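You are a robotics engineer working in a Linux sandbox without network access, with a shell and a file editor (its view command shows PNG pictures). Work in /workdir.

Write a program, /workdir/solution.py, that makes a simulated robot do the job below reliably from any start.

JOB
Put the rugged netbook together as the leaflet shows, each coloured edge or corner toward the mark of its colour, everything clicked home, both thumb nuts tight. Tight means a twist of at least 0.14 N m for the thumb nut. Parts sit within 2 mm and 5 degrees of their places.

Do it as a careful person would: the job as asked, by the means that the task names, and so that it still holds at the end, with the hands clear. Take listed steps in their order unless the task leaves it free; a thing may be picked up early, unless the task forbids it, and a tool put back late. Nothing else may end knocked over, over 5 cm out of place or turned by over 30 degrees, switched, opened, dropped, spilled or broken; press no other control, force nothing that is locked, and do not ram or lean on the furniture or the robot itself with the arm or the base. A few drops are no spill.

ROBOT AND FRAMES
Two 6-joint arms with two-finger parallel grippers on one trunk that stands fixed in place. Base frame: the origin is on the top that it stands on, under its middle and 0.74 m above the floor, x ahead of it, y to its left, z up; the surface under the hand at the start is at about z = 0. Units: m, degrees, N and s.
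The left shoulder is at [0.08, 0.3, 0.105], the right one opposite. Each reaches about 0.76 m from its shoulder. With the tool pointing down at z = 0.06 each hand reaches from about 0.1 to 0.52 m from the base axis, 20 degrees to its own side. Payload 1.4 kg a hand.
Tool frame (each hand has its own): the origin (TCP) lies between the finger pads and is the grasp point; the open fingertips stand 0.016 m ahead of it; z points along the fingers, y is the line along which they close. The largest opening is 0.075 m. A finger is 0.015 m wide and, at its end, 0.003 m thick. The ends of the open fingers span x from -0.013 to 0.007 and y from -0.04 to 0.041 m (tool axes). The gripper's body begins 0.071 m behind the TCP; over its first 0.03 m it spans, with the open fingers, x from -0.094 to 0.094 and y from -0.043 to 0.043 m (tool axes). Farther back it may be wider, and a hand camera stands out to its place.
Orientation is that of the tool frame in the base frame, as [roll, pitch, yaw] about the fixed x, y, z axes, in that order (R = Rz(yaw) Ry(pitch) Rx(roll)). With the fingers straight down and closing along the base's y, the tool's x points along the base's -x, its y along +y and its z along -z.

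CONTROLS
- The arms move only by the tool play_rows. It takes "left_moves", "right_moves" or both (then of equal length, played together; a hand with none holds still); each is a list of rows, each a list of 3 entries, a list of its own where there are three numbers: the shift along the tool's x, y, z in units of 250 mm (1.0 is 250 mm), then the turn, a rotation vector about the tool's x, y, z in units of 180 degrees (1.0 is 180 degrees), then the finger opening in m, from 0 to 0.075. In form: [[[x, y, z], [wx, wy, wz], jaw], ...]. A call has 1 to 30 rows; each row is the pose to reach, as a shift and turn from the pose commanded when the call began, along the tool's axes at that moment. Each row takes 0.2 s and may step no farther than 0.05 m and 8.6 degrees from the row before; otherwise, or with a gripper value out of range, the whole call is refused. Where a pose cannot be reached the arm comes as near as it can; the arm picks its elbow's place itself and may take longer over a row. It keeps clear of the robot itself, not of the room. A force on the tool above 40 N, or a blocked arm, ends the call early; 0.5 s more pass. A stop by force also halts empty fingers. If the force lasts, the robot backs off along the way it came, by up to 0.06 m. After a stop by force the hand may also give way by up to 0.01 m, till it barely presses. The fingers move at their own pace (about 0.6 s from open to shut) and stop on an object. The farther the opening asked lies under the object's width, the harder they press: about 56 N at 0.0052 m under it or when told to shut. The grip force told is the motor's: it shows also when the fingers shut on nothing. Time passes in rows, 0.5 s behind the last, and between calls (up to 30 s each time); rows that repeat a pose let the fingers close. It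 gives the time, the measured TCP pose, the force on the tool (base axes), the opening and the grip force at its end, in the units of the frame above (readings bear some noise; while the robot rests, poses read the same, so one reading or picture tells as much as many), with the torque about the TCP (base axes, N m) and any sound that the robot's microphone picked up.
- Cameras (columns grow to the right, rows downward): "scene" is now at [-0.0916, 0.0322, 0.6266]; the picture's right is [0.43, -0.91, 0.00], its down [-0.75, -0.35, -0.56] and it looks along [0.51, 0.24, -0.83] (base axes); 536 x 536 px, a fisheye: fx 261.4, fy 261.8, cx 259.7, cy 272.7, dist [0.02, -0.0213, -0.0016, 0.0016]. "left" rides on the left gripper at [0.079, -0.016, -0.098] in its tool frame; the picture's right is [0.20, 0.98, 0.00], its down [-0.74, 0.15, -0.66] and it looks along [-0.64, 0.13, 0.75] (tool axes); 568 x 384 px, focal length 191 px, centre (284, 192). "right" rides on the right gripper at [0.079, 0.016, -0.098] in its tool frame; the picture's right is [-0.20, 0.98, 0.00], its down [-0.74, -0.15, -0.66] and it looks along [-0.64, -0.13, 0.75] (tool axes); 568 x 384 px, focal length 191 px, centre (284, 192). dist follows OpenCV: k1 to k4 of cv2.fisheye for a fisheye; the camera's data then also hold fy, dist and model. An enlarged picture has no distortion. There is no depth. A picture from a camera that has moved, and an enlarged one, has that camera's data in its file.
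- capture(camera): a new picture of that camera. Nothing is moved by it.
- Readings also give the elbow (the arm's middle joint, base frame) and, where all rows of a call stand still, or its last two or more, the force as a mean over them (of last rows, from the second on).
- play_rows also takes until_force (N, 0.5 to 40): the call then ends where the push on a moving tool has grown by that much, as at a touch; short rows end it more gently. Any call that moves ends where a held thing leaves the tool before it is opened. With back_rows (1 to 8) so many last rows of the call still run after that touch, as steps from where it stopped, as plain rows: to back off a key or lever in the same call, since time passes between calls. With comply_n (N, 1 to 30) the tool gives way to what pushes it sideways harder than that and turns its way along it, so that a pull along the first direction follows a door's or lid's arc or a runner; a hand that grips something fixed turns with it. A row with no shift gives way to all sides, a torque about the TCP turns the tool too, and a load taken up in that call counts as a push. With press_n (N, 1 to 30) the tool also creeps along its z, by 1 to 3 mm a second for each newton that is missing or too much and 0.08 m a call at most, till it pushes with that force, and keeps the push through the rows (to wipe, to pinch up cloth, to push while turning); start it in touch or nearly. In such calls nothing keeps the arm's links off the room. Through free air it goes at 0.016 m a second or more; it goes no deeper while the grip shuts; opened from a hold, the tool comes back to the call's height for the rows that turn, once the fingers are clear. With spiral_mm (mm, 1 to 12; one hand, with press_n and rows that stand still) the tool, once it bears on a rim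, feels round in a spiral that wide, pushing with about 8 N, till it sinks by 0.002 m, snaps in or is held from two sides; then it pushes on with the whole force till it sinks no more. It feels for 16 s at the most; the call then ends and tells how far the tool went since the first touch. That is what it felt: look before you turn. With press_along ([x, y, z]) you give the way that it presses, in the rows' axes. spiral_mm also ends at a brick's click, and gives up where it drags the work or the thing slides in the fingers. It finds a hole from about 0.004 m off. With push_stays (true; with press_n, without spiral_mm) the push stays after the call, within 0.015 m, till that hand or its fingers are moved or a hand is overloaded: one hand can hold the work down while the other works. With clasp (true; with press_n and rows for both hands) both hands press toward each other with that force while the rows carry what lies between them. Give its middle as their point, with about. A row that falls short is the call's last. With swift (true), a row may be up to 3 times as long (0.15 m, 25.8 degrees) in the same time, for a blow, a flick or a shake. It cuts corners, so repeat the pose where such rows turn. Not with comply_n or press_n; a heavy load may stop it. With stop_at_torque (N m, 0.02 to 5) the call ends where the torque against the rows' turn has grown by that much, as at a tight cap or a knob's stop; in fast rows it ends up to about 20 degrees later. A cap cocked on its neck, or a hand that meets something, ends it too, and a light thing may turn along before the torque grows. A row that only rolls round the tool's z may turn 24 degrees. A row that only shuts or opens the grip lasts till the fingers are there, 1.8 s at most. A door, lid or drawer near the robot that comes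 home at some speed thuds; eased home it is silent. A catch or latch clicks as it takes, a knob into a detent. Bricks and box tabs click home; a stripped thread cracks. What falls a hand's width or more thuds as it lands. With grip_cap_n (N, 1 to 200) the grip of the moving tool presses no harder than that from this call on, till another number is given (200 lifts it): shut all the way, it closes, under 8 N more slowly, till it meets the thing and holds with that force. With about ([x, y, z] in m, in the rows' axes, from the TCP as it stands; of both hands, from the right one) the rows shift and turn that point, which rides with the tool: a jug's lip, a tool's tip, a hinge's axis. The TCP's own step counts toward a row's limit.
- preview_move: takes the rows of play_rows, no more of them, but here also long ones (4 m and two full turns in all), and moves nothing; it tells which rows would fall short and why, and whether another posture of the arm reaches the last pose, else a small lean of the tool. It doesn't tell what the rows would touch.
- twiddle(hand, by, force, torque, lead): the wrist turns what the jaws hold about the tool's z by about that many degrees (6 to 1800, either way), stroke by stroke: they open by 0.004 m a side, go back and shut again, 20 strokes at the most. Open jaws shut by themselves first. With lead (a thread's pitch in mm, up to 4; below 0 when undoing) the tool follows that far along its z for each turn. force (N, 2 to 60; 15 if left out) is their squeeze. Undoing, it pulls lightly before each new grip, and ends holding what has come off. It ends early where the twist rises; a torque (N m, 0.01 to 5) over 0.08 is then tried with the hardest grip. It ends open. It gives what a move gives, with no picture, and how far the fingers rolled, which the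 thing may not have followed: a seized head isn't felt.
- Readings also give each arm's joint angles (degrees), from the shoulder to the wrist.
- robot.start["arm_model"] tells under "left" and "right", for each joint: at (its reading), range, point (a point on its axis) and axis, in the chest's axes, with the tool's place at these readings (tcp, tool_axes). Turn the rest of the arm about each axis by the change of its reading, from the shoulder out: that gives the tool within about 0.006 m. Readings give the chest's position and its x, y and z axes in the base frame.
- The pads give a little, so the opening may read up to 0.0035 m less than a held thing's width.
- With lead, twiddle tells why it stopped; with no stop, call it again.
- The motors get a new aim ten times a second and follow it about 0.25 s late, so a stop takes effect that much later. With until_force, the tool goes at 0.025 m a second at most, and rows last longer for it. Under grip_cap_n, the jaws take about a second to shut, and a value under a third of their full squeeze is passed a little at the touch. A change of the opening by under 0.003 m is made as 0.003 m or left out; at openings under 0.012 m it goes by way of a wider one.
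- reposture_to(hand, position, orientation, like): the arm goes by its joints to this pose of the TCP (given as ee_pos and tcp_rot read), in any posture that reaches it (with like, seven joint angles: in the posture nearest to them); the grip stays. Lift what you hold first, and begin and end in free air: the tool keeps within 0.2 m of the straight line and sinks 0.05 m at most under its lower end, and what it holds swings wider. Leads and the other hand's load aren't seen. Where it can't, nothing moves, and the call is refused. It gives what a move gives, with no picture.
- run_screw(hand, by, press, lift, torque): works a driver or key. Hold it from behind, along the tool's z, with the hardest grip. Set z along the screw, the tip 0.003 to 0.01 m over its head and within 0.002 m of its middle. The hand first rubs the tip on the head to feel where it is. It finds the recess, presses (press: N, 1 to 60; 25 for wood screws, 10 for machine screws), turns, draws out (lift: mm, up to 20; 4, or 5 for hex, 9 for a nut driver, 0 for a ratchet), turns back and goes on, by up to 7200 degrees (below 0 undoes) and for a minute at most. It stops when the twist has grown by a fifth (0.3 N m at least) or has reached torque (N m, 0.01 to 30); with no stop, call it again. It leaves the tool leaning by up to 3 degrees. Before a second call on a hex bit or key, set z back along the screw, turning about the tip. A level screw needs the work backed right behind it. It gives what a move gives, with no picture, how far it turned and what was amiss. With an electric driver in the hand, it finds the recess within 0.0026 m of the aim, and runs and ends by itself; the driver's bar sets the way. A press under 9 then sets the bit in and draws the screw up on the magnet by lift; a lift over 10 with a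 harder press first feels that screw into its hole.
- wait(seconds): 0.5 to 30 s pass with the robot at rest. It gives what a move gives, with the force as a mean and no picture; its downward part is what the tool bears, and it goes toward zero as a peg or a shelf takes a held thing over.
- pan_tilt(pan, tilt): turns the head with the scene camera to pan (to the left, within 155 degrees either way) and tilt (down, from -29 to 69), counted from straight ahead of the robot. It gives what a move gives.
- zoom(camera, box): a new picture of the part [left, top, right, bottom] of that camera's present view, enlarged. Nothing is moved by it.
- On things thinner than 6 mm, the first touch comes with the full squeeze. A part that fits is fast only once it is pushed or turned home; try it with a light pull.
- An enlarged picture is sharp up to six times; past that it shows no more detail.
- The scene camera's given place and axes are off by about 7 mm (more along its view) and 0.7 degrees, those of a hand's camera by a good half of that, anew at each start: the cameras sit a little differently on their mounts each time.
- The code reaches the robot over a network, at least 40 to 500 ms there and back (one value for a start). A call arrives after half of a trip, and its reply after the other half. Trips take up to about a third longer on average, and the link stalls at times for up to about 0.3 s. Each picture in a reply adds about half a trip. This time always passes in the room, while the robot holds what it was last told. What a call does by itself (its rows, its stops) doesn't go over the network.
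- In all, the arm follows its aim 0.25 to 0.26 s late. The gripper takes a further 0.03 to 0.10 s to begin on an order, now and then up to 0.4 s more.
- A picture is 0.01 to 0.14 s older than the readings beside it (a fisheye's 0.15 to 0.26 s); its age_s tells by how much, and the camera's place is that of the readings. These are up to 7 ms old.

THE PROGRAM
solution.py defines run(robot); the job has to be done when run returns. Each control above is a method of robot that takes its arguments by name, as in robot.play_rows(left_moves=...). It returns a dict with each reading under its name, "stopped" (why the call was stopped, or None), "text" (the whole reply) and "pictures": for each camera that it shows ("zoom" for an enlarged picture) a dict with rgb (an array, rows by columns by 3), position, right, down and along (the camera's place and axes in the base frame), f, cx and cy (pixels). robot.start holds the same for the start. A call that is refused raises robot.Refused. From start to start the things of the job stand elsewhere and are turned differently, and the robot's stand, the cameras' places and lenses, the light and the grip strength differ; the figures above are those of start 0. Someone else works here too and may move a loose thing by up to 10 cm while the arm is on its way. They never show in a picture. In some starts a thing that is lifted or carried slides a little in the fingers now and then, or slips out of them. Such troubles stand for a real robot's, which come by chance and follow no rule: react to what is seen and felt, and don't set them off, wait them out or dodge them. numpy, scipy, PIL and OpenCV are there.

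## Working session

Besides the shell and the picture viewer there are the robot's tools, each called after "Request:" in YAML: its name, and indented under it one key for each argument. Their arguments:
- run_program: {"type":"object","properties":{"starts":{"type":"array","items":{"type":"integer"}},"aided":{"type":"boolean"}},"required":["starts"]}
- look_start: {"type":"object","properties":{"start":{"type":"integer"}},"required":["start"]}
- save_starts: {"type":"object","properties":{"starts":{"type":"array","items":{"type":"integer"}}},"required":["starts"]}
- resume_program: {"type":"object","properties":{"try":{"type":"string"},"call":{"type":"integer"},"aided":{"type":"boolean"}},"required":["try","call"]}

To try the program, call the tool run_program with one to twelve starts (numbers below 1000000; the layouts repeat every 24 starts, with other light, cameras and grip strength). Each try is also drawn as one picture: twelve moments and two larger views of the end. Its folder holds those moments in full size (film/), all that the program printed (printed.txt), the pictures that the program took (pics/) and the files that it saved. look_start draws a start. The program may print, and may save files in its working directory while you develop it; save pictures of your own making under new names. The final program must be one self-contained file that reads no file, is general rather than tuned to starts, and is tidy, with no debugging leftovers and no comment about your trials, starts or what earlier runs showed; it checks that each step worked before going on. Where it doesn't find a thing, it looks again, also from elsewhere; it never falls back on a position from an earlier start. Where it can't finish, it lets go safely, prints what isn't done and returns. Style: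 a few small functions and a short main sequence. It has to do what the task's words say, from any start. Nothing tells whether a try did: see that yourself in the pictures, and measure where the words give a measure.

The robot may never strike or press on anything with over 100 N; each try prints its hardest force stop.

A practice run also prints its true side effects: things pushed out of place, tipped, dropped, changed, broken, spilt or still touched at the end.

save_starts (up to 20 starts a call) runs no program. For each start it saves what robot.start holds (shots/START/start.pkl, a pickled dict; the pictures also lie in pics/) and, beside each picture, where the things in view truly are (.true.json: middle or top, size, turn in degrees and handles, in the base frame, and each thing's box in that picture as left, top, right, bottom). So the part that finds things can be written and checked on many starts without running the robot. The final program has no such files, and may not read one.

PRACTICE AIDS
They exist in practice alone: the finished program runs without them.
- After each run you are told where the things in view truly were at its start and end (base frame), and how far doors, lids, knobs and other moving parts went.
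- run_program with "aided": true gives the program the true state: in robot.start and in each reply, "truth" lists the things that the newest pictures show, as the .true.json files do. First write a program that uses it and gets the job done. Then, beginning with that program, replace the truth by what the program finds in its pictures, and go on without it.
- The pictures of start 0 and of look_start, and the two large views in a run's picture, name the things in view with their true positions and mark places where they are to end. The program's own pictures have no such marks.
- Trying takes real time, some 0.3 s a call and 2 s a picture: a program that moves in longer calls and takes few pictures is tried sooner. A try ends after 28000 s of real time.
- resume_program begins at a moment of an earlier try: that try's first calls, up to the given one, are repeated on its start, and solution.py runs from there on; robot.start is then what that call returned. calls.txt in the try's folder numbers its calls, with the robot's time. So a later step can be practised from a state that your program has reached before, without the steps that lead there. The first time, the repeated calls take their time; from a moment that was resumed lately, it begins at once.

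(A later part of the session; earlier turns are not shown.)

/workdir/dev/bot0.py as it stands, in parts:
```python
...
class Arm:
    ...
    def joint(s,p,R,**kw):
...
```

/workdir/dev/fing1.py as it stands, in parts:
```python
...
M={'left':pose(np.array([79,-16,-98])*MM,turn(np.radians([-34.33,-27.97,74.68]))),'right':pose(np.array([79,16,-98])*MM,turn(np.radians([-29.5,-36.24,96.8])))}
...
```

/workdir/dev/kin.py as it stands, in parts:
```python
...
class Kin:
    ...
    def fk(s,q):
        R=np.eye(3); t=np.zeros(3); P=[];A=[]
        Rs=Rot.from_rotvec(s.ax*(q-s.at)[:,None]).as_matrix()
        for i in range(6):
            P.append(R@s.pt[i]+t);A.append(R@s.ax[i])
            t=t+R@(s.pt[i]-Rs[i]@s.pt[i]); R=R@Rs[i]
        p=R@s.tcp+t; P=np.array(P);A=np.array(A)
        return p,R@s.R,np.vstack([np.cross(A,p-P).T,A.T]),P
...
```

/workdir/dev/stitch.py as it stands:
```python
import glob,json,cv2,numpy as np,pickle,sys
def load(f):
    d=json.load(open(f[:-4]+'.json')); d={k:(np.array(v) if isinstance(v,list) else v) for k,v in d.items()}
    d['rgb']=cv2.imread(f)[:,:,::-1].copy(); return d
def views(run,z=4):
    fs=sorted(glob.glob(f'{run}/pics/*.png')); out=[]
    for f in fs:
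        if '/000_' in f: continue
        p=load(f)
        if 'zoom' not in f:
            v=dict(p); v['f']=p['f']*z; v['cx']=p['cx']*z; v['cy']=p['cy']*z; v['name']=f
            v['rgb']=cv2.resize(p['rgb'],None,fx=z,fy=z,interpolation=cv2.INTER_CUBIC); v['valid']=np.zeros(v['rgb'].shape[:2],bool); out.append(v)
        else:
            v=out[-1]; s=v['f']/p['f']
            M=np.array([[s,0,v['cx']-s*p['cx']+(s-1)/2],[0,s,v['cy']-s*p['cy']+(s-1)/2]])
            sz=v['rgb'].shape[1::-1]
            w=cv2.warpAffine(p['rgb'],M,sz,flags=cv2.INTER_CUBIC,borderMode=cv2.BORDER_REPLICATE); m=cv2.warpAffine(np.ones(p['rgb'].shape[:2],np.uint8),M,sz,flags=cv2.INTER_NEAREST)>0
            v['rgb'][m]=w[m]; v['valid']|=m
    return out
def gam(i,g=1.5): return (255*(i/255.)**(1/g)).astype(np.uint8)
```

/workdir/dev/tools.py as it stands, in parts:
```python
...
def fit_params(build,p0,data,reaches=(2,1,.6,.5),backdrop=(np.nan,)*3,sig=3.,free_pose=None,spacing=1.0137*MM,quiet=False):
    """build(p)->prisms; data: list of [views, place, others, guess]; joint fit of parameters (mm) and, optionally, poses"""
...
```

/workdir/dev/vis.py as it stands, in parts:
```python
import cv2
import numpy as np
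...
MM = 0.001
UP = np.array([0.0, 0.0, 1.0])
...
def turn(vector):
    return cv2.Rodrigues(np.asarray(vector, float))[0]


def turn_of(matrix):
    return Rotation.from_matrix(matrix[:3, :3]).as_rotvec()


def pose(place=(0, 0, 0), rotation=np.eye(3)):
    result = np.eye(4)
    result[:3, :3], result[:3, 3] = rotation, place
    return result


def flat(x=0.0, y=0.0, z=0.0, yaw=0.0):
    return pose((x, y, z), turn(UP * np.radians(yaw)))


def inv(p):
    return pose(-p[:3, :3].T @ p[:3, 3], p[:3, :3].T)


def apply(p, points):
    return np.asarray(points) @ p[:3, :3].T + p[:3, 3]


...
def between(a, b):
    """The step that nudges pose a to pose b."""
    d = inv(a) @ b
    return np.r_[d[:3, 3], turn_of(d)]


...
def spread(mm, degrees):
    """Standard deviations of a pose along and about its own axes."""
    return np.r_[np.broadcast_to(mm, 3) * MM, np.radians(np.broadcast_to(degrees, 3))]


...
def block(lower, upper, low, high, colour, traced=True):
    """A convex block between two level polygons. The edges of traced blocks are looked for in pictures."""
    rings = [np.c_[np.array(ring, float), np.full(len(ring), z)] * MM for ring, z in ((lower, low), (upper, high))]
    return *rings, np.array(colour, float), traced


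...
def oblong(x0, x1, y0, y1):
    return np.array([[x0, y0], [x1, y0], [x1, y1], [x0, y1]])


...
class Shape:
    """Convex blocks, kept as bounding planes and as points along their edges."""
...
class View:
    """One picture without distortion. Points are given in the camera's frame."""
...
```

View /workdir/tmp/m0.png

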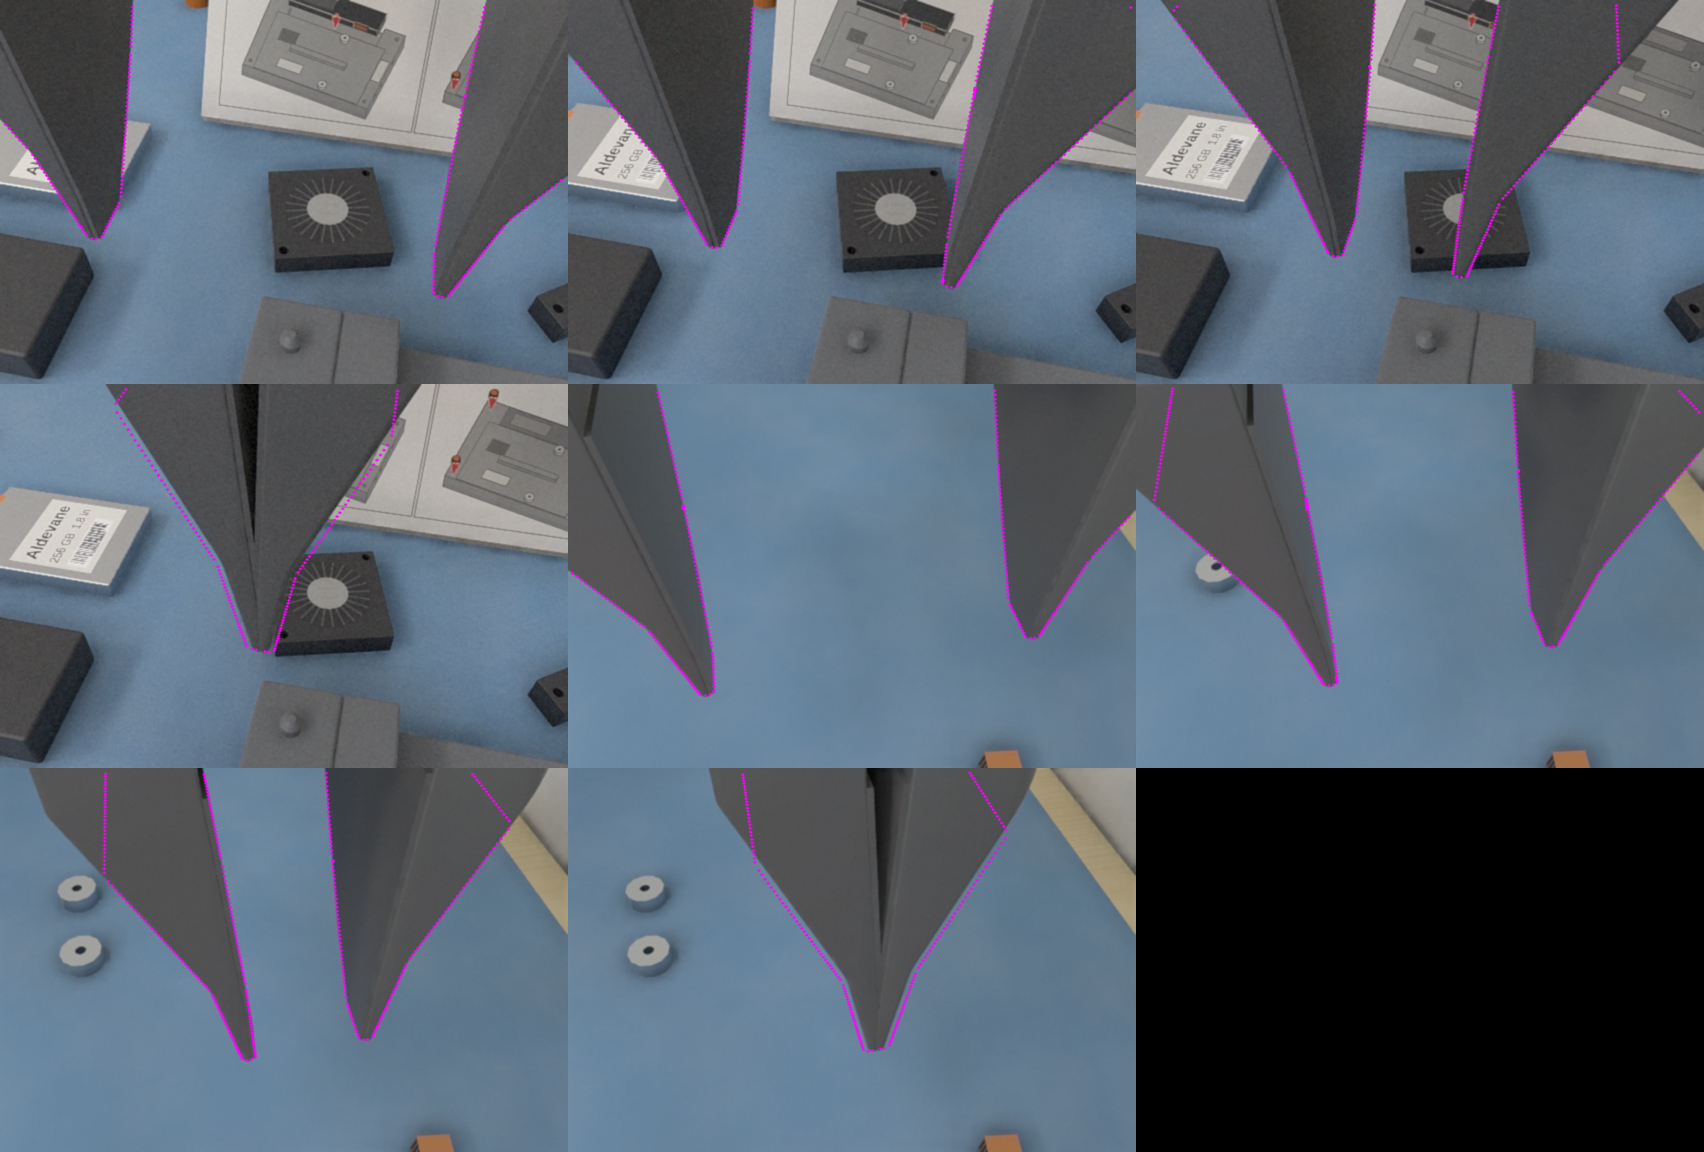

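```bash
cd /workdir/dev; cat > fing2.py <<'E'
from fing1 import *
def build(p,w):
    lv=[(16,7,p['xb0'],p['yi0'],p['yo0']),(p['z1'],p['xf1'],p['xb1'],p['yi1'],p['yo1']),(-50,p['xf2'],p['xb2'],p['yi2'],p['yo2'])]
    out=[]
    for sg in(1,-1):
        R=[oblong(xb,xf,*sorted([sg*(w/2+yi),sg*(w/2+yo)])) for z,xf,xb,yi,yo in lv]
        out+=[block(R[1],R[0],lv[1][0],lv[0][0],(60,60,60)),block(R[2],R[1],lv[2][0],lv[1][0],(60,60,60))]
    return out
p=dict(xb0=-5.1,yi0=0,yo0=2.95,z1=-10.8,xf1=7.2,xb1=-28,yi1=.8,yo1=7.5,xf2=7.3,xb2=-61,yi2=3.2,yo2=23.7)
for d in data: d[0]=d[0][:3]
p=fit_params(build,p,data,reaches=(3,2,1.5,1,.6,.5,.5,.5),free_pose=spread(5,.4),sig=5.)
for d,h in zip(data,M): print(h,(inv(d[1])[:3,3]-M[h][:3,3])*1e3,np.degrees(turn_of(inv(d[1])@inv(M[h]))))
sh=Shape(build(p,75),MM)
R={h:[] for h in M}
for st in range(20):
    s=pickle.load(open(f'../shots/{st}/start.pkl','rb'))
    for h in M:
        v=View(s['pictures'][h]); g=inv(M[h])
        pl,share,cov=fit([v],sh,g,spread(5,.4),reaches=(10,8,6,4,2,1,1))
        e=np.r_[(inv(pl)[:3,3]-M[h][:3,3])*1e3,np.degrees(turn_of(inv(pl)@inv(M[h])))]; R[h].append(e)
        print(st,h,e,'%.2f'%share,np.sqrt(np.diag(cov))[:3]*1e3,end=' | ')
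    print()
for h in M: print(np.median(R[h],0),np.std(R[h],0))
E
python fing2.py
```

```text
xb0=-5.00(±0.4) yi0=-0.15 yo0=2.93 z1=-10.26(±0.4) xf1=6.98(±0.3) xb1=-28.34(±0.4) yi1=0.75 yo1=7.54 xf2=6.74(±0.5) xb2=-63.16(±1.4) yi2=3.34 yo2=24.29(±0.3) | share 0.96 n 1491
left [-3.32 -3.15  9.78] [ 0.15 -0.09  0.55]
right [-1.24  3.15  0.81] [-0.12 -0.14 -0.24]
0 left [-3.54 -3.95  9.66  0.02 -0.01  0.25] 0.75 [0.19 0.16 0.23] | 0 right [-1.74  3.47  0.94 -0.11  0.11 -0.07] 0.69 [0.2  0.17 0.27] | 
1 left [ 4.25 -3.51  4.59 -0.15  0.15  0.13] 0.58 [0.24 0.18 0.18] | 1 right [-1.47 -0.46  0.5  -0.13  0.14 -0.06] 0.71 [0.19 0.17 0.26] | 
2 left [ 9.64 -1.28 -1.61 -0.28  0.23  0.23] 0.67 [0.22 0.16 0.32] | 2 right [-5.74 -4.74  2.27  0.22  0.09 -0.23] 0.70 [0.18 0.18 0.25] | 
3 left [-1.81  1.15  5.35 -0.15  0.02 -0.05] 0.65 [0.21 0.18 0.28] | 3 right [ 0.28 -2.3   3.36 -0.    0.28  0.  ] 0.71 [0.2  0.17 0.28] | 
4 left [-2.12 -2.11  8.07  0.11 -0.17 -0.05] 0.68 [0.19 0.16 0.25] | 4 right [-3.91 -1.75  8.18  0.12  0.03 -0.08] 0.66 [0.18 0.17 0.28] | 
5 left [-0.11  5.03  4.88 -0.23 -0.37  0.04] 0.41 [0.27 0.27 0.3 ] | 5 right [-0.17  0.79  5.54  0.09 -0.05 -0.16] 0.69 [0.2  0.16 0.27] | 
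6 left [-2.59 -2.93  4.29  0.02  0.09  0.01] 0.56 [0.27 0.2  0.3 ] | 6 right [ 8.36  1.78 -4.8   0.1  -0.03 -0.13] 0.69 [0.22 0.16 0.31] | 
7 left [ 0.38 -1.09  5.24 -0.12  0.1   0.19] 0.66 [0.21 0.17 0.31] | 7 right [ 1.94  3.45 -0.89  0.03  0.    0.06] 0.73 [0.21 0.17 0.28] | 
8 left [-1.13  1.37  4.7  -0.23 -0.28  0.09] 0.68 [0.22 0.18 0.29] | 8 right [ 1.28  0.64  4.16 -0.32  0.01  0.26] 0.66 [0.22 0.17 0.32] | 
9 left [ 2.08  2.14  2.68  0.25  0.21 -0.14] 0.66 [0.2  0.17 0.29] | 9 right [ 2.91  3.68  2.48  0.19 -0.   -0.03] 0.69 [0.21 0.16 0.28] | 
10 left [ 1.23 -5.27  2.04 -0.05  0.16 -0.01] 0.74 [0.22 0.17 0.26] | 10 right [ 0.93 -4.78 -5.21 -0.22 -0.02  0.23] 0.70 [0.21 0.18 0.3 ] | 
11 left [ 5.03  0.84 -3.55 -0.14  0.24  0.05] 0.76 [0.22 0.17 0.26] | 11 right [ 3.6   7.3   3.62 -0.2  -0.07  0.2 ] 0.66 [0.22 0.17 0.31] | 
12 left [ 3.94 -3.89 -2.63  0.11 -0.03  0.04] 0.68 [0.21 0.17 0.3 ] | 12 right [ 0.75 -0.77  1.32  0.05  0.04 -0.06] 0.68 [0.2  0.17 0.26] | 
13 left [ 1.89 -2.07 -0.25 -0.1   0.26  0.02] 0.69 [0.21 0.17 0.29] | 13 right [-0.25  0.49  6.01  0.04 -0.   -0.14] 0.68 [0.2  0.16 0.27] | 
14 left [ 5.53 -2.1  -2.68 -0.16 -0.08  0.17] 0.69 [0.21 0.17 0.29] | 14 right [-4.37 -1.9   4.23  0.31  0.06 -0.24] 0.76 [0.18 0.17 0.23] | 
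15 left [ 5.02 -4.75 -0.09 -0.01  0.21  0.04] 0.68 [0.22 0.16 0.29] | 15 right [-0.08 -1.26  4.89  0.13 -0.17 -0.11] 0.67 [0.2  0.17 0.27] | 
16 left [-0.5  -2.43  0.1  -0.19  0.24  0.21] 0.75 [0.2  0.17 0.26] | 16 right [ 0.37 -2.2   3.31  0.25 -0.11 -0.17] 0.67 [0.19 0.17 0.26] | 
17 left [-0.38  1.32 -0.87 -0.08 -0.01  0.12] 0.71 [0.2  0.17 0.27] | 17 right [ 0.93  1.95  7.79 -0.02 -0.01 -0.02] 0.66 [0.2  0.16 0.27] | 
18 left [-1.74 -6.21  2.14 -0.11  0.01  0.08] 0.77 [0.2  0.16 0.25] | 18 right [-0.26  3.28  4.09  0.03  0.27 -0.06] 0.67 [0.21 0.17 0.29] | 
19 left [ 1.9   1.44  1.47  0.33  0.3  -0.04] 0.69 [0.2  0.16 0.27] | 19 right [ 2.37  0.09 -1.95 -0.1   0.09  0.16] 0.75 [0.21 0.17 0.27] | 
[ 0.81 -2.08  2.09 -0.1   0.09  0.05] [3.29 2.83 3.56 0.16 0.18 0.1 ]
[ 0.32  0.29  3.33  0.03  0.   -0.06] [2.97 2.93 3.54 0.16 0.11 0.14]
```

```bash
cd /workdir/dev
cat > arm.py <<'E'
from shapes import *


# ---------------------------------------------------------------- the arms
# An arm's six angles: heading, upper arm, forearm and wrist pitch, wrist lean, roll. The hand's frame lies between
# the ends of the fingertips, with z up along the fingers, y along their closing line and the camera toward -x.

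AXES = np.array([[0, 0, 1], [0, 1, 0], [0, 1, 0], [0, 1, 0], [1, 0, 0], [0, 0, 1]], float)
HAND_IN_TOOL = pose((1 * MM, 0, 16 * MM), np.diag([-1.0, 1, -1]))
STIFFNESS = np.array([80, 80, 80, 10, 10, 10])
PLAY = np.radians([0.4, 1.15, 1.05, 0.87, 0.98, 0.87])
WIDE = 0.075


class Chain:
    """The geometry of one arm."""

    def __init__(self, start, side):
        model, used = start['arm_model'][side], [0, 1, 3, 4, 5, 6]
        points, axes = np.array(model['point'])[used] + start['chest position'], np.array(model['axis'])[used]
        hand = pose(np.add(model['tcp'], start['chest position']), np.array(model['tool_axes']).T) @ HAND_IN_TOOL
        wrist = points[5] + axes[5] * (axes[5] @ (points[4] - points[5]))
        lengths = np.linalg.norm(np.diff([*points[1:4], wrist], axis=0), axis=1)
        self.links = np.array([[*points[0, :2], points[1, 2]], [np.linalg.norm((points[1] - points[0])[:2]), 0, 0],
                               UP * lengths[0], UP * lengths[1], -UP * lengths[2], 0 * UP, -apply(inv(hand), wrist)])
        self.rest = self.angles(hand)
        signs = np.sign((self.jacobian(self.rest)[3:].T * axes).sum(1))
        ranges = np.array(model['range'])[used] - np.array(model['at'])[used, None]
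        self.limits = np.sort(self.rest[:, None] + signs[:, None] * np.radians(ranges)).T

    def frames(self, angles):
        steps = [pose(link, turn(axis * angle)) for link, axis, angle in zip(self.links, AXES, angles)]
        return list(accumulate([*steps, pose(self.links[6])], np.matmul))

    def hand(self, angles):
        return self.frames(angles)[-1]

    def jacobian(self, angles):
        *joints, hand = self.frames(angles)
        axes = np.array([joint[:3, :3] @ axis for joint, axis in zip(joints, AXES)])
        return np.c_[np.cross(axes, hand[:3, 3] - np.array(joints)[:, :3, 3]), axes].T

    def angles(self, hand):
        """The angles for one hand pose or an array of them; NaN where the arm is too short."""
        x, y, z = np.moveaxis(hand[..., :3, 3] - hand[..., :3, :3] @ self.links[6] - self.links[0], -1, 0)
        heading = np.arctan2(y, x)
        cos, sin = np.cos(heading)[..., None], np.sin(heading)[..., None]
        ahead, aside = cos * hand[..., 0, :3] + sin * hand[..., 1, :3], cos * hand[..., 1, :3] - sin * hand[..., 0, :3]
        pitch = np.arctan2(ahead[..., 2], hand[..., 2, 2])
        upper, fore, drop = self.links[2:5, 2]
        out, high = np.hypot(x, y) - self.links[1, 0] - drop * np.sin(pitch), z - drop * np.cos(pitch)
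        bend = (out ** 2 + high ** 2 - upper ** 2 - fore ** 2) / (2 * upper * fore)
        elbow = np.arccos(np.where(np.abs(bend) < 1, bend, np.nan))
        shoulder = np.arctan2(out, high) - np.arctan2(fore * np.sin(elbow), upper + fore * np.cos(elbow))
        return np.stack([heading, shoulder, elbow, pitch - shoulder - elbow, -np.arcsin(np.clip(aside[..., 2], -1, 1)),
                         np.arctan2(aside[..., 0], aside[..., 1])], -1)

    def room(self, angles):
        """How many degrees the angles keep from their limits."""
        return np.degrees(np.nan_to_num(np.minimum(angles - self.limits[0], self.limits[1] - angles), nan=-1).min(-1))
E
sed -i 's/^import cv2$/from itertools import accumulate\n\nimport cv2/' vis.py
cat > t_chain.py <<'E'
from tools import *
from arm import *
from kin import Kin
np.set_printoptions(precision=3,suppress=True,linewidth=200)
for st in (0,1,2):
  s=pickle.load(open(f'../shots/{st}/start.pkl','rb'))
  for h in('left','right'):
    C=Chain(s,h); K=Kin(s,h); print(C.links.ravel()*1e3); print(np.degrees(C.rest),np.degrees(C.limits).ravel())
    E=[]
    for k in range(50):
        q=K.at+np.random.uniform(-1,1,6)*[1,.4,.4,.3,.4,1.8]; p,R,_,_=K.fk(q); H=pose(p,R)@HAND_IN_TOOL
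        a=C.angles(H); E.append(np.r_[between(C.hand(a),H)*1e3,np.degrees(np.abs(a-C.rest)-np.abs(q-K.at))])
    print(np.abs(E).max(0))
E
python t_chain.py
```

```text
[  60.1    300.     104.8     20.001    0.       0.       0.       0.     263.998    0.       0.     252.193   -0.      -0.     -73.977    0.       0.       0.     -44.973   -0.1   -182.326]
[ -0.527  25.032  62.791 -87.344  -0.921   0.934] [-172.987  -87.998  -11.769 -254.234  -88.001 -118.006  148.013  118.002  161.231  -78.234   87.999  117.994]
[0.    0.    0.    0.    0.    0.    0.004 0.008 0.017 0.009 0.01  0.005]
[  60.1   -300.     104.8     20.001    0.       0.       0.       0.     264.056    0.       0.     252.219   -0.      -0.     -74.022    0.       0.       0.     -44.942    0.027 -182.275]
[  0.494  25.849  59.863 -84.858   0.638  -1.044] [-148.006  -88.011  -11.727 -254.258  -88.002 -117.994  172.994  117.989  161.273  -78.258   87.998  118.006]
[0.    0.    0.    0.    0.    0.    0.005 0.007 0.021 0.012 0.006 0.003]
[  60.1    299.9    105.      20.001    0.       0.       0.       0.     264.071    0.       0.     252.267   -0.      -0.     -74.027    0.       0.       0.     -45.001   -0.005 -182.321]
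[ -0.571  25.162  62.837 -87.607  -0.915   0.863] [-173.001  -88.018  -11.743 -254.237  -88.005 -118.007  147.999  117.982  161.257  -78.237   87.995  117.993]
[0.    0.    0.    0.    0.    0.    0.004 0.009 0.02  0.015 0.004 0.004]
[  60.1   -300.1    105.      20.001    0.       0.       0.       0.     264.014    0.       0.     252.289   -0.      -0.     -74.077    0.       0.       0.     -44.953   -0.01  -182.307]
[  0.643  25.831  59.992 -84.758   0.631  -1.021] [-147.997  -88.019  -11.748 -254.238  -87.999 -118.001  173.003  117.981  161.252  -78.238   88.001  117.999]
[0.    0.    0.    0.    0.    0.    0.001 0.005 0.018 0.013 0.002 0.001]
[  59.8    299.9    104.8     20.001    0.       0.       0.       0.     264.077    0.       0.     252.261   -0.      -0.     -73.915    0.       0.       0.     -45.031   -0.061 -182.343]
[ -0.527  25.124  62.901 -87.603  -0.926   1.089] [-172.997  -88.006  -11.739 -254.253  -88.006 -118.011  148.003  117.994  161.261  -78.253   87.994  117.989]
[0.    0.    0.    0.    0.    0.    0.002 0.003 0.003 0.004 0.005 0.004]
[  59.8   -300.1    104.8     20.001    0.       0.       0.       0.     264.013    0.       0.     252.275   -0.      -0.     -73.973    0.       0.       0.     -44.98    -0.074 -182.283]
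[  0.522  25.837  60.009 -84.923   0.644  -0.935] [-147.988  -88.013  -11.741 -254.243  -88.006 -118.005  173.012  117.987  161.259  -78.243   87.994  117.995]
[0.    0.    0.    0.    0.    0.    0.002 0.005 0.012 0.008 0.005 0.002]
```

```bash
cd /workdir/dev; cat >> arm.py <<'E'


CAMERAS = {'left': ((79, -16, -98), (-34.33, -27.97, 74.68)), 'right': ((79, 16, -98), (-29.5, -36.24, 96.8))}


class Arm:
    """One arm with its camera. Poses are the hand's true ones; angles are those that the motors read."""

    def __init__(self, robot, side):
        self.robot, self.side, self.chain = robot, side, Chain(robot.start, side)
        place, rotation = CAMERAS[side]
        self.mount = inv(HAND_IN_TOOL) @ pose(np.array(place) * MM, turn(np.radians(rotation)))
        self.offsets, self.gains, self.drift = np.zeros(6), np.ones(6), np.eye(4)
        self.play, self.sag = PLAY.copy(), np.zeros(6)
        self.jaw = WIDE
        self.read(robot.start)
        self.command = self.angles

    def read(self, reply):
        self.reply, self.width = reply, reply[self.side + '_width']
        rotation = Rotation.from_euler('xyz', reply[self.side + '_tcp_rot'], degrees=True).as_matrix()
        self.angles = self.chain.angles(pose(reply[self.side + '_ee_pos'], rotation) @ HAND_IN_TOOL)
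        return reply

    def hand(self, angles=None):
        bent = (self.angles if angles is None else angles) - self.chain.rest
        return self.drift @ self.chain.hand(self.chain.rest + self.offsets + self.gains * bent)

    def solve(self, hand):
        return self.chain.rest + (self.chain.angles(inv(self.drift) @ hand) - self.chain.rest - self.offsets) / self.gains

    def send(self, commands, rests=2, **options):
        """Plays the commanded angles as rows."""
        steps = [self.command]
        for command in commands:
            command = np.clip(command, *(self.chain.limits + [[0.01], [-0.01]]))
            gap = between(self.chain.hand(steps[-1]), self.chain.hand(command))
            count = int(max(np.linalg.norm(gap[:3]) / 0.042, np.linalg.norm(gap[3:]) / 0.13)) + 1
            steps += list(np.linspace(steps[-1], command, count + 1)[1:])
        steps = steps[1:] + steps[-1:] * rests
        for first in range(0, len(steps), 30):
            origin = self.chain.hand(self.command) @ inv(HAND_IN_TOOL)
            moves = [between(origin, self.chain.hand(step) @ inv(HAND_IN_TOOL)) for step in steps[first:first + 30]]
            rows = [[(move[:3] / 0.25).tolist(), (move[3:] / np.pi).tolist(), float(self.jaw)] for move in moves]
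            self.read(self.robot.play_rows(**{self.side + '_moves': rows}, **options))
            self.command = steps[first:first + 30][-1]
            if self.reply['stopped']:
                print('STOP', self.reply['text'])
                self.command = self.angles
                return

    def follow(self, path, least=0.1, **options):
        """Leads the joints through these angles, each commanded ahead by its friction."""
        at, commands, way = self.angles, [], np.zeros(6)
        for angles in path:
            moving = np.abs(angles - at) > np.radians(least)
            turned = np.where(moving, np.sign(angles - at), way)
            if (turned != way).any() and len(path) > 1:
                commands.append(at + self.sag + turned * self.play * 0.8)
            at, way = np.where(moving, angles, at), turned
            commands.append(at + self.sag + way * self.play)
        before = self.angles
        self.send(commands, **options)
        self.miss, self.way, self.moved = at - self.angles, way, np.abs(self.angles - before)
E
cat > exp1.py <<'E'
import sys; sys.path.insert(0,'/workdir/dev')
from arm import *
import pickle
np.set_printoptions(precision=2,suppress=True,linewidth=200)
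LOG=[]
def note(A,tag,**kw):
    LOG.append(dict(tag=tag,side=A.side,a=A.angles,c=A.command,r={k:v for k,v in A.reply.items() if k!='pictures'},**kw))
def run(robot):
    rng=np.random.default_rng(0)
    A=Arm(robot,'left')
    H=flat(.33,.2,.075,-20)
    A.follow(np.linspace(A.angles,A.solve(H),8)[1:])
    # settling
    for k in range(6):
        a=A.solve(H)+rng.uniform(-1,1,6)*np.radians([8,5,5,3,5,25])
        A.follow(np.linspace(A.angles,a,4)[1:],rests=0); note(A,'settle0',want=a,way=A.way)
        for j in range(3):
            A.read(robot.wait(seconds=.5)); note(A,'settle',want=a)
    A.follow(np.linspace(A.angles,A.solve(H),4)[1:])
    # small steps
    for k in range(50):
        b=A.angles
        a=b+np.radians(rng.uniform(-1,1,6)*rng.choice([.4,.8,1.5]))
        A.follow([a],rests=2); note(A,'small',want=a,before=b,way=A.way)
    # reposture
    A.follow(np.linspace(A.angles,A.solve(H),4)[1:])
    T=flat(.33,.21,.08,-25)@inv(HAND_IN_TOOL)
    r=robot.reposture_to(hand='left',position=T[:3,3].tolist(),orientation=Rotation.from_matrix(T[:3,:3]).as_euler('xyz',degrees=True).tolist())
    print(r['text']); A.read(r); A.command=A.solve(T@HAND_IN_TOOL); note(A,'repo')
    for k in range(6):
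        b=A.angles; a=A.solve(H)+(-1)**k*np.radians([2,2,2,2,2,4])
        A.follow([a],rests=3); note(A,'after',want=a,before=b,way=A.way)
    print(robot.preview_move(left_moves=[[[0,0,0.1],[0,0,0],.07],[[-2,0,0.1],[0,0,0],.07]]))
    pickle.dump(LOG,open('log.pkl','wb'))
E
cp exp1.py ../solution.py
```

```text
(no output)
```

Request:
run_program:
  starts: [0,1,2,3]

```text
start 0: the program ran to its end; ended at 109 s after 85 calls; force stops 0; side effects: none; picture: runs/010_start0/film.png
truly, at the start (base frame, m): processor middle [0.176, -0.091, 0.014], turned 7.0 degrees; blower fan middle [0.487, 0.285, 0.006], turned 106.0 degrees; copper heat sink middle [0.374, -0.286, 0.009], turned 82.0 degrees; slim disk middle [0.499, 0.421, 0.005], turned 0.0 degrees; charging inlet middle [0.479, -0.025, 0.006], turned -136.0 degrees; speaker middle [0.139, 0.057, 0.006], turned -3.0 degrees; speaker middle [0.468, 0.171, 0.006], turned 124.0 degrees; service cover middle [0.15, 0.533, 0.006], turned -101.0 degrees; spring clip middle [0.215, -0.272, 0.014], turned -23.0 degrees; blue memory board middle [0.245, -0.102, 0.014], turned -83.0 degrees; blue memory board middle [0.258, -0.206, 0.014], turned -83.0 degrees; wireless card middle [0.185, -0.16, 0.014], turned -83.0 degrees; coin cell middle [0.193, -0.22, 0.014], turned -83.0 degrees; netbook battery middle [0.416, 0.479, 0.01], turned -90.0 degrees; rubber foot middle [0.32, 0.336, 0.007], turned -8.0 degrees; rubber foot middle [0.66, 0.398, 0.007], turned -59.0 degrees
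truly, at the end (base frame, m): processor middle [0.176, -0.091, 0.014], turned 7.0 degrees; blower fan middle [0.487, 0.285, 0.006], turned 106.0 degrees; copper heat sink middle [0.374, -0.286, 0.009], turned 82.0 degrees; slim disk middle [0.499, 0.421, 0.005], turned 0.0 degrees; charging inlet middle [0.479, -0.025, 0.006], turned -136.0 degrees; speaker middle [0.139, 0.057, 0.006], turned -3.0 degrees; speaker middle [0.468, 0.171, 0.006], turned 124.0 degrees; service cover middle [0.15, 0.533, 0.006], turned -101.0 degrees; spring clip middle [0.215, -0.272, 0.014], turned -23.0 degrees; blue memory board middle [0.245, -0.102, 0.014], turned -83.0 degrees; blue memory board middle [0.258, -0.206, 0.014], turned -83.0 degrees; wireless card middle [0.185, -0.16, 0.014], turned -83.0 degrees; coin cell middle [0.193, -0.22, 0.014], turned -83.0 degrees; netbook battery middle [0.416, 0.479, 0.01], turned -90.0 degrees; rubber foot middle [0.32, 0.336, 0.007], turned -8.0 degrees; rubber foot middle [0.66, 0.398, 0.007], turned -59.0 degrees
t: 96.8
left_ee_pos: [0.3353, 0.2042, 0.0924]
left_tcp_rot: [-180.0, 0.2, 156.1]
left_ft_force: [3.8, -2.4, 0.5]
left_torque: [-0.04, -0.04, 0.04]
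left_width: 0.075
left_grip_force: 0.0
left_joint angles: [19.8, 14.0, 0.0, 96.2, 69.5, 90.0, -4.2]
left_elbow: [0.1389, 0.2721, 0.3609]
right_ee_pos: [0.399, -0.2943, 0.1217]
right_tcp_rot: [179.4, -0.8, 179.4]
right_ft_force: [-0.1, 0.4, 1.0]
right_torque: [-0.02, 0.01, 0.02]
right_width: 0.075
right_grip_force: 0.0
right_joint angles: [0.5, 25.9, 0.0, 73.6, 81.4, 89.4, 1.1]
right_elbow: [0.1949, -0.2989, 0.3429]
chest position: [0.0001, -0.0, 0.1048]
chest axes: [[1.0, 0.0, 0.0], [0.0, 1.0, 0.0], [0.0, 0.0, 1.0]]
head pan, tilt: [25.2, 56.0]
{'stopped': None, 'text': 'left hand would fall short: row 2 (row 2: joint 4 at its end (1 is at the shoulder); short by 0.359 m and 0.0 degrees; no clear posture reaches the last pose from here)', 'left hand would fall short': 'row 2 (row 2: joint 4 at its end (1 is at the shoulder); short by 0.359 m and 0.0 degrees; no clear posture reaches the last pose from here)', 'pictures': {}}

start 1: the program ran to its end; ended at 125 s after 85 calls; force stops 0; side effects: none; picture: runs/010_start1/film.png
truly, at the start (base frame, m): processor middle [0.231, -0.007, 0.014], turned -2.0 degrees; blower fan middle [0.438, 0.353, 0.006], turned -165.0 degrees; copper heat sink middle [0.461, -0.166, 0.005], turned -173.0 degrees; slim disk middle [0.445, 0.236, 0.005], turned -1.0 degrees; charging inlet middle [0.415, 0.134, 0.006], turned 32.0 degrees; speaker middle [0.494, -0.053, 0.006], turned -147.0 degrees; speaker middle [0.439, 0.075, 0.006], turned 102.0 degrees; service cover middle [0.096, 0.549, 0.006], turned -132.0 degrees; spring clip middle [0.24, -0.193, 0.014], turned -32.0 degrees; blue memory board middle [0.297, -0.03, 0.014], turned -92.0 degrees; blue memory board middle [0.294, -0.135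, 0.014], turned -92.0 degrees; wireless card middle [0.229, -0.077, 0.014], turned -92.0 degrees; coin cell middle [0.227, -0.137, 0.014], turned -92.0 degrees; thumb nut middle [0.215, -0.322, 0.005], turned -86.0 degrees; thumb nut middle [0.299, -0.301, 0.005], turned 121.0 degrees; netbook battery middle [0.384, 0.547, 0.01], turned -90.0 degrees
truly, at the end (base frame, m): processor middle [0.231, -0.007, 0.014], turned -2.0 degrees; blower fan middle [0.438, 0.353, 0.006], turned -165.0 degrees; copper heat sink middle [0.461, -0.166, 0.005], turned -173.0 degrees; slim disk middle [0.445, 0.236, 0.005], turned -1.0 degrees; charging inlet middle [0.415, 0.134, 0.006], turned 32.0 degrees; speaker middle [0.494, -0.053, 0.006], turned -147.0 degrees; speaker middle [0.439, 0.075, 0.006], turned 102.0 degrees; service cover middle [0.096, 0.549, 0.006], turned -132.0 degrees; spring clip middle [0.24, -0.193, 0.014], turned -32.0 degrees; blue memory board middle [0.297, -0.03, 0.014], turned -92.0 degrees; blue memory board middle [0.294, -0.135, 0.014], turned -92.0 degrees; wireless card middle [0.229, -0.077, 0.014], turned -92.0 degrees; coin cell middle [0.227, -0.137, 0.014], turned -92.0 degrees; thumb nut middle [0.215, -0.322, 0.005], turned -86.0 degrees; thumb nut middle [0.299, -0.301, 0.005], turned 121.0 degrees; netbook battery middle [0.384, 0.547, 0.01], turned -90.0 degrees
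t: 111.7
left_ee_pos: [0.3333, 0.2047, 0.092]
left_tcp_rot: [179.9, -0.3, 156.1]
left_ft_force: [2.6, -1.4, 1.0]
left_torque: [-0.05, -0.05, 0.03]
left_width: 0.075
left_grip_force: 0.1
left_joint angles: [19.9, 14.0, 0.0, 96.4, 69.9, 90.1, -4.0]
left_elbow: [0.1389, 0.2721, 0.3609]
right_ee_pos: [0.3982, -0.2934, 0.1215]
right_tcp_rot: [179.4, -1.0, 179.6]
right_ft_force: [-0.1, 0.2, 1.1]
right_torque: [-0.02, 0.03, 0.0]
right_width: 0.075
right_grip_force: 0.1
right_joint angles: [0.7, 25.9, 0.0, 73.7, 81.5, 89.4, 1.0]
right_elbow: [0.1951, -0.2981, 0.3428]
chest position: [0.0001, -0.0001, 0.105]
chest axes: [[1.0, 0.0, 0.0], [0.0, 1.0, 0.0], [0.0, 0.0, 1.0]]
head pan, tilt: [18.1, 63.3]
{'stopped': None, 'text': 'left hand would fall short: row 2 (row 2: joint 4 at its end (1 is at the shoulder); short by 0.358 m and 0.0 degrees; no clear posture reaches the last pose from here)', 'left hand would fall short': 'row 2 (row 2: joint 4 at its end (1 is at the shoulder); short by 0.358 m and 0.0 degrees; no clear posture reaches the last pose from here)', 'pictures': {}}

start 2: the program ran to its end; ended at 129 s after 85 calls; force stops 0; side effects: none; picture: runs/010_start2/film.png
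truly, at the start (base frame, m): processor middle [0.108, -0.031, 0.014], turned 7.0 degrees; blower fan middle [0.607, 0.513, 0.006], turned 122.0 degrees; copper heat sink middle [0.353, -0.241, 0.007], turned -67.0 degrees; slim disk middle [0.433, 0.262, 0.005], turned 82.0 degrees; charging inlet middle [0.315, 0.408, 0.006], turned -127.0 degrees; speaker middle [0.363, -0.038, 0.006], turned 63.0 degrees; speaker middle [0.502, -0.077, 0.006], turned 17.0 degrees; service cover middle [0.123, 0.504, 0.006], turned 5.0 degrees; spring clip middle [0.146, -0.213, 0.014], turned -23.0 degrees; blue memory board middle [0.177, -0.043, 0.014], turned -83.0 degrees; blue memory board middle [0.19, -0.147, 0.014], turned -83.0 degrees; wireless card middle [0.117, -0.101, 0.014], turned -83.0 degrees; coin cell middle [0.124, -0.16, 0.014], turned -83.0 degrees; thumb nut middle [0.176, -0.305, 0.005], turned 59.0 degrees; thumb nut middle [0.403, 0.164, 0.005], turned -167.0 degrees; netbook battery middle [0.381, 0.496, 0.01], turned -89.0 degrees
truly, at the end (base frame, m): processor middle [0.108, -0.031, 0.014], turned 7.0 degrees; copper heat sink middle [0.353, -0.241, 0.007], turned -67.0 degrees; slim disk middle [0.433, 0.262, 0.005], turned 82.0 degrees; charging inlet middle [0.315, 0.408, 0.006], turned -127.0 degrees; speaker middle [0.363, -0.038, 0.006], turned 63.0 degrees; speaker middle [0.502, -0.077, 0.006], turned 17.0 degrees; service cover middle [0.123, 0.504, 0.006], turned 5.0 degrees; spring clip middle [0.146, -0.213, 0.014], turned -23.0 degrees; blue memory board middle [0.177, -0.043, 0.014], turned -83.0 degrees; blue memory board middle [0.19, -0.147, 0.014], turned -83.0 degrees; wireless card middle [0.117, -0.101, 0.014], turned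 -83.0 degrees; coin cell middle [0.124, -0.16, 0.014], turned -83.0 degrees; thumb nut middle [0.176, -0.305, 0.005], turned 59.0 degrees; thumb nut middle [0.403, 0.164, 0.005], turned -167.0 degrees; netbook battery middle [0.381, 0.496, 0.01], turned -89.0 degrees; rubber foot middle [0.495, 0.511, 0.007], turned -15.0 degrees
t: 115.1
left_ee_pos: [0.3331, 0.2049, 0.092]
left_tcp_rot: [180.0, -0.1, 156.2]
left_ft_force: [0.8, -1.1, -1.0]
left_torque: [-0.05, -0.04, 0.03]
left_width: 0.0749
left_grip_force: 0.0
left_joint angles: [19.8, 13.8, 0.0, 96.7, 69.6, 90.0, -4.0]
left_elbow: [0.1379, 0.272, 0.3609]
right_ee_pos: [0.3989, -0.2942, 0.1213]
right_tcp_rot: [179.4, -0.9, 179.6]
right_ft_force: [0.1, -1.1, 0.4]
right_torque: [0.05, 0.01, -0.01]
right_width: 0.0749
right_grip_force: 0.1
right_joint angles: [0.5, 25.8, 0.0, 73.8, 81.3, 89.3, 0.9]
right_elbow: [0.195, -0.2989, 0.343]
chest position: [-0.0002, -0.0001, 0.1048]
chest axes: [[1.0, 0.0, 0.0], [0.0, 1.0, 0.0], [0.0, 0.0, 1.0]]
head pan, tilt: [32.8, 55.7]
{'stopped': None, 'text': 'left hand would fall short: row 2 (row 2: joint 4 at its end (1 is at the shoulder); short by 0.359 m and 0.0 degrees; no clear posture reaches the last pose from here)', 'left hand would fall short': 'row 2 (row 2: joint 4 at its end (1 is at the shoulder); short by 0.359 m and 0.0 degrees; no clear posture reaches the last pose from here)', 'pictures': {}}

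start 3: the program ran to its end; ended at 117 s after 85 calls; force stops 0; side effects: none; picture: runs/010_start3/film.png
truly, at the start (base frame, m): processor middle [0.216, -0.066, 0.014], turned 4.0 degrees; blower fan middle [0.477, 0.242, 0.006], turned -1.0 degrees; copper heat sink middle [0.491, -0.322, 0.003], turned 94.0 degrees; slim disk middle [0.093, 0.135, 0.005], turned -62.0 degrees; charging inlet middle [0.477, 0.138, 0.006], turned 176.0 degrees; speaker middle [0.472, -0.022, 0.006], turned -165.0 degrees; speaker middle [0.588, -0.085, 0.006], turned 114.0 degrees; service cover middle [0.203, 0.516, 0.006], turned 62.0 degrees; spring clip middle [0.242, -0.249, 0.014], turned -27.0 degrees; blue memory board middle [0.284, -0.081, 0.014], turned -86.0 degrees; blue memory board middle [0.29, -0.186, 0.014], turned -86.0 degrees; wireless card middle [0.22, -0.136, 0.014], turned -86.0 degrees; coin cell middle [0.224, -0.195, 0.014], turned -86.0 degrees; thumb nut middle [0.198, -0.329, 0.005], turned -55.0 degrees; thumb nut middle [0.567, -0.217, 0.005], turned 173.0 degrees; netbook battery middle [0.422, 0.427, 0.01], turned 110.0 degrees
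truly, at the end (base frame, m): processor middle [0.216, -0.066, 0.014], turned 4.0 degrees; blower fan middle [0.477, 0.242, 0.006], turned -1.0 degrees; copper heat sink middle [0.491, -0.322, 0.003], turned 94.0 degrees; slim disk middle [0.093, 0.135, 0.005], turned -62.0 degrees; charging inlet middle [0.477, 0.138, 0.006], turned 176.0 degrees; speaker middle [0.472, -0.022, 0.006], turned -165.0 degrees; speaker middle [0.588, -0.085, 0.006], turned 114.0 degrees; service cover middle [0.203, 0.516, 0.006], turned 62.0 degrees; spring clip middle [0.242, -0.249, 0.014], turned -27.0 degrees; blue memory board middle [0.284, -0.081, 0.014], turned -86.0 degrees; blue memory board middle [0.29, -0.186, 0.014], turned -86.0 degrees; wireless card middle [0.22, -0.136, 0.014], turned -86.0 degrees; coin cell middle [0.224, -0.195, 0.014], turned -86.0 degrees; thumb nut middle [0.198, -0.329, 0.005], turned -55.0 degrees; thumb nut middle [0.567, -0.217, 0.005], turned 173.0 degrees; netbook battery middle [0.422, 0.427, 0.01], turned 110.0 degrees
t: 104.2
left_ee_pos: [0.3352, 0.2039, 0.0922]
left_tcp_rot: [179.9, 0.5, 156.0]
left_ft_force: [2.5, -2.9, 0.4]
left_torque: [0.02, -0.06, 0.08]
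left_width: 0.0751
left_grip_force: 0.1
left_joint angles: [19.8, 13.7, 0.0, 96.5, 69.3, 90.0, -4.1]
left_elbow: [0.1381, 0.272, 0.361]
right_ee_pos: [0.3993, -0.2935, 0.1216]
right_tcp_rot: [179.3, -0.8, 179.8]
right_ft_force: [-1.0, 0.1, -0.3]
right_torque: [0.0, 0.0, 0.0]
right_width: 0.0751
right_grip_force: 0.0
right_joint angles: [0.6, 25.9, 0.0, 73.7, 81.3, 89.3, 0.9]
right_elbow: [0.1948, -0.2979, 0.3431]
chest position: [-0.0, -0.0001, 0.1049]
chest axes: [[1.0, 0.0, 0.0], [0.0, 1.0, 0.0], [0.0, 0.0, 1.0]]
head pan, tilt: [5.3, 50.4]
{'stopped': None, 'text': 'left hand would fall short: row 2 (row 2: joint 4 at its end (1 is at the shoulder); short by 0.358 m and 0.0 degrees; no clear posture reaches the last pose from here)', 'left hand would fall short': 'row 2 (row 2: joint 4 at its end (1 is at the shoulder); short by 0.358 m and 0.0 degrees; no clear posture reaches the last pose from here)', 'pictures': {}}
```

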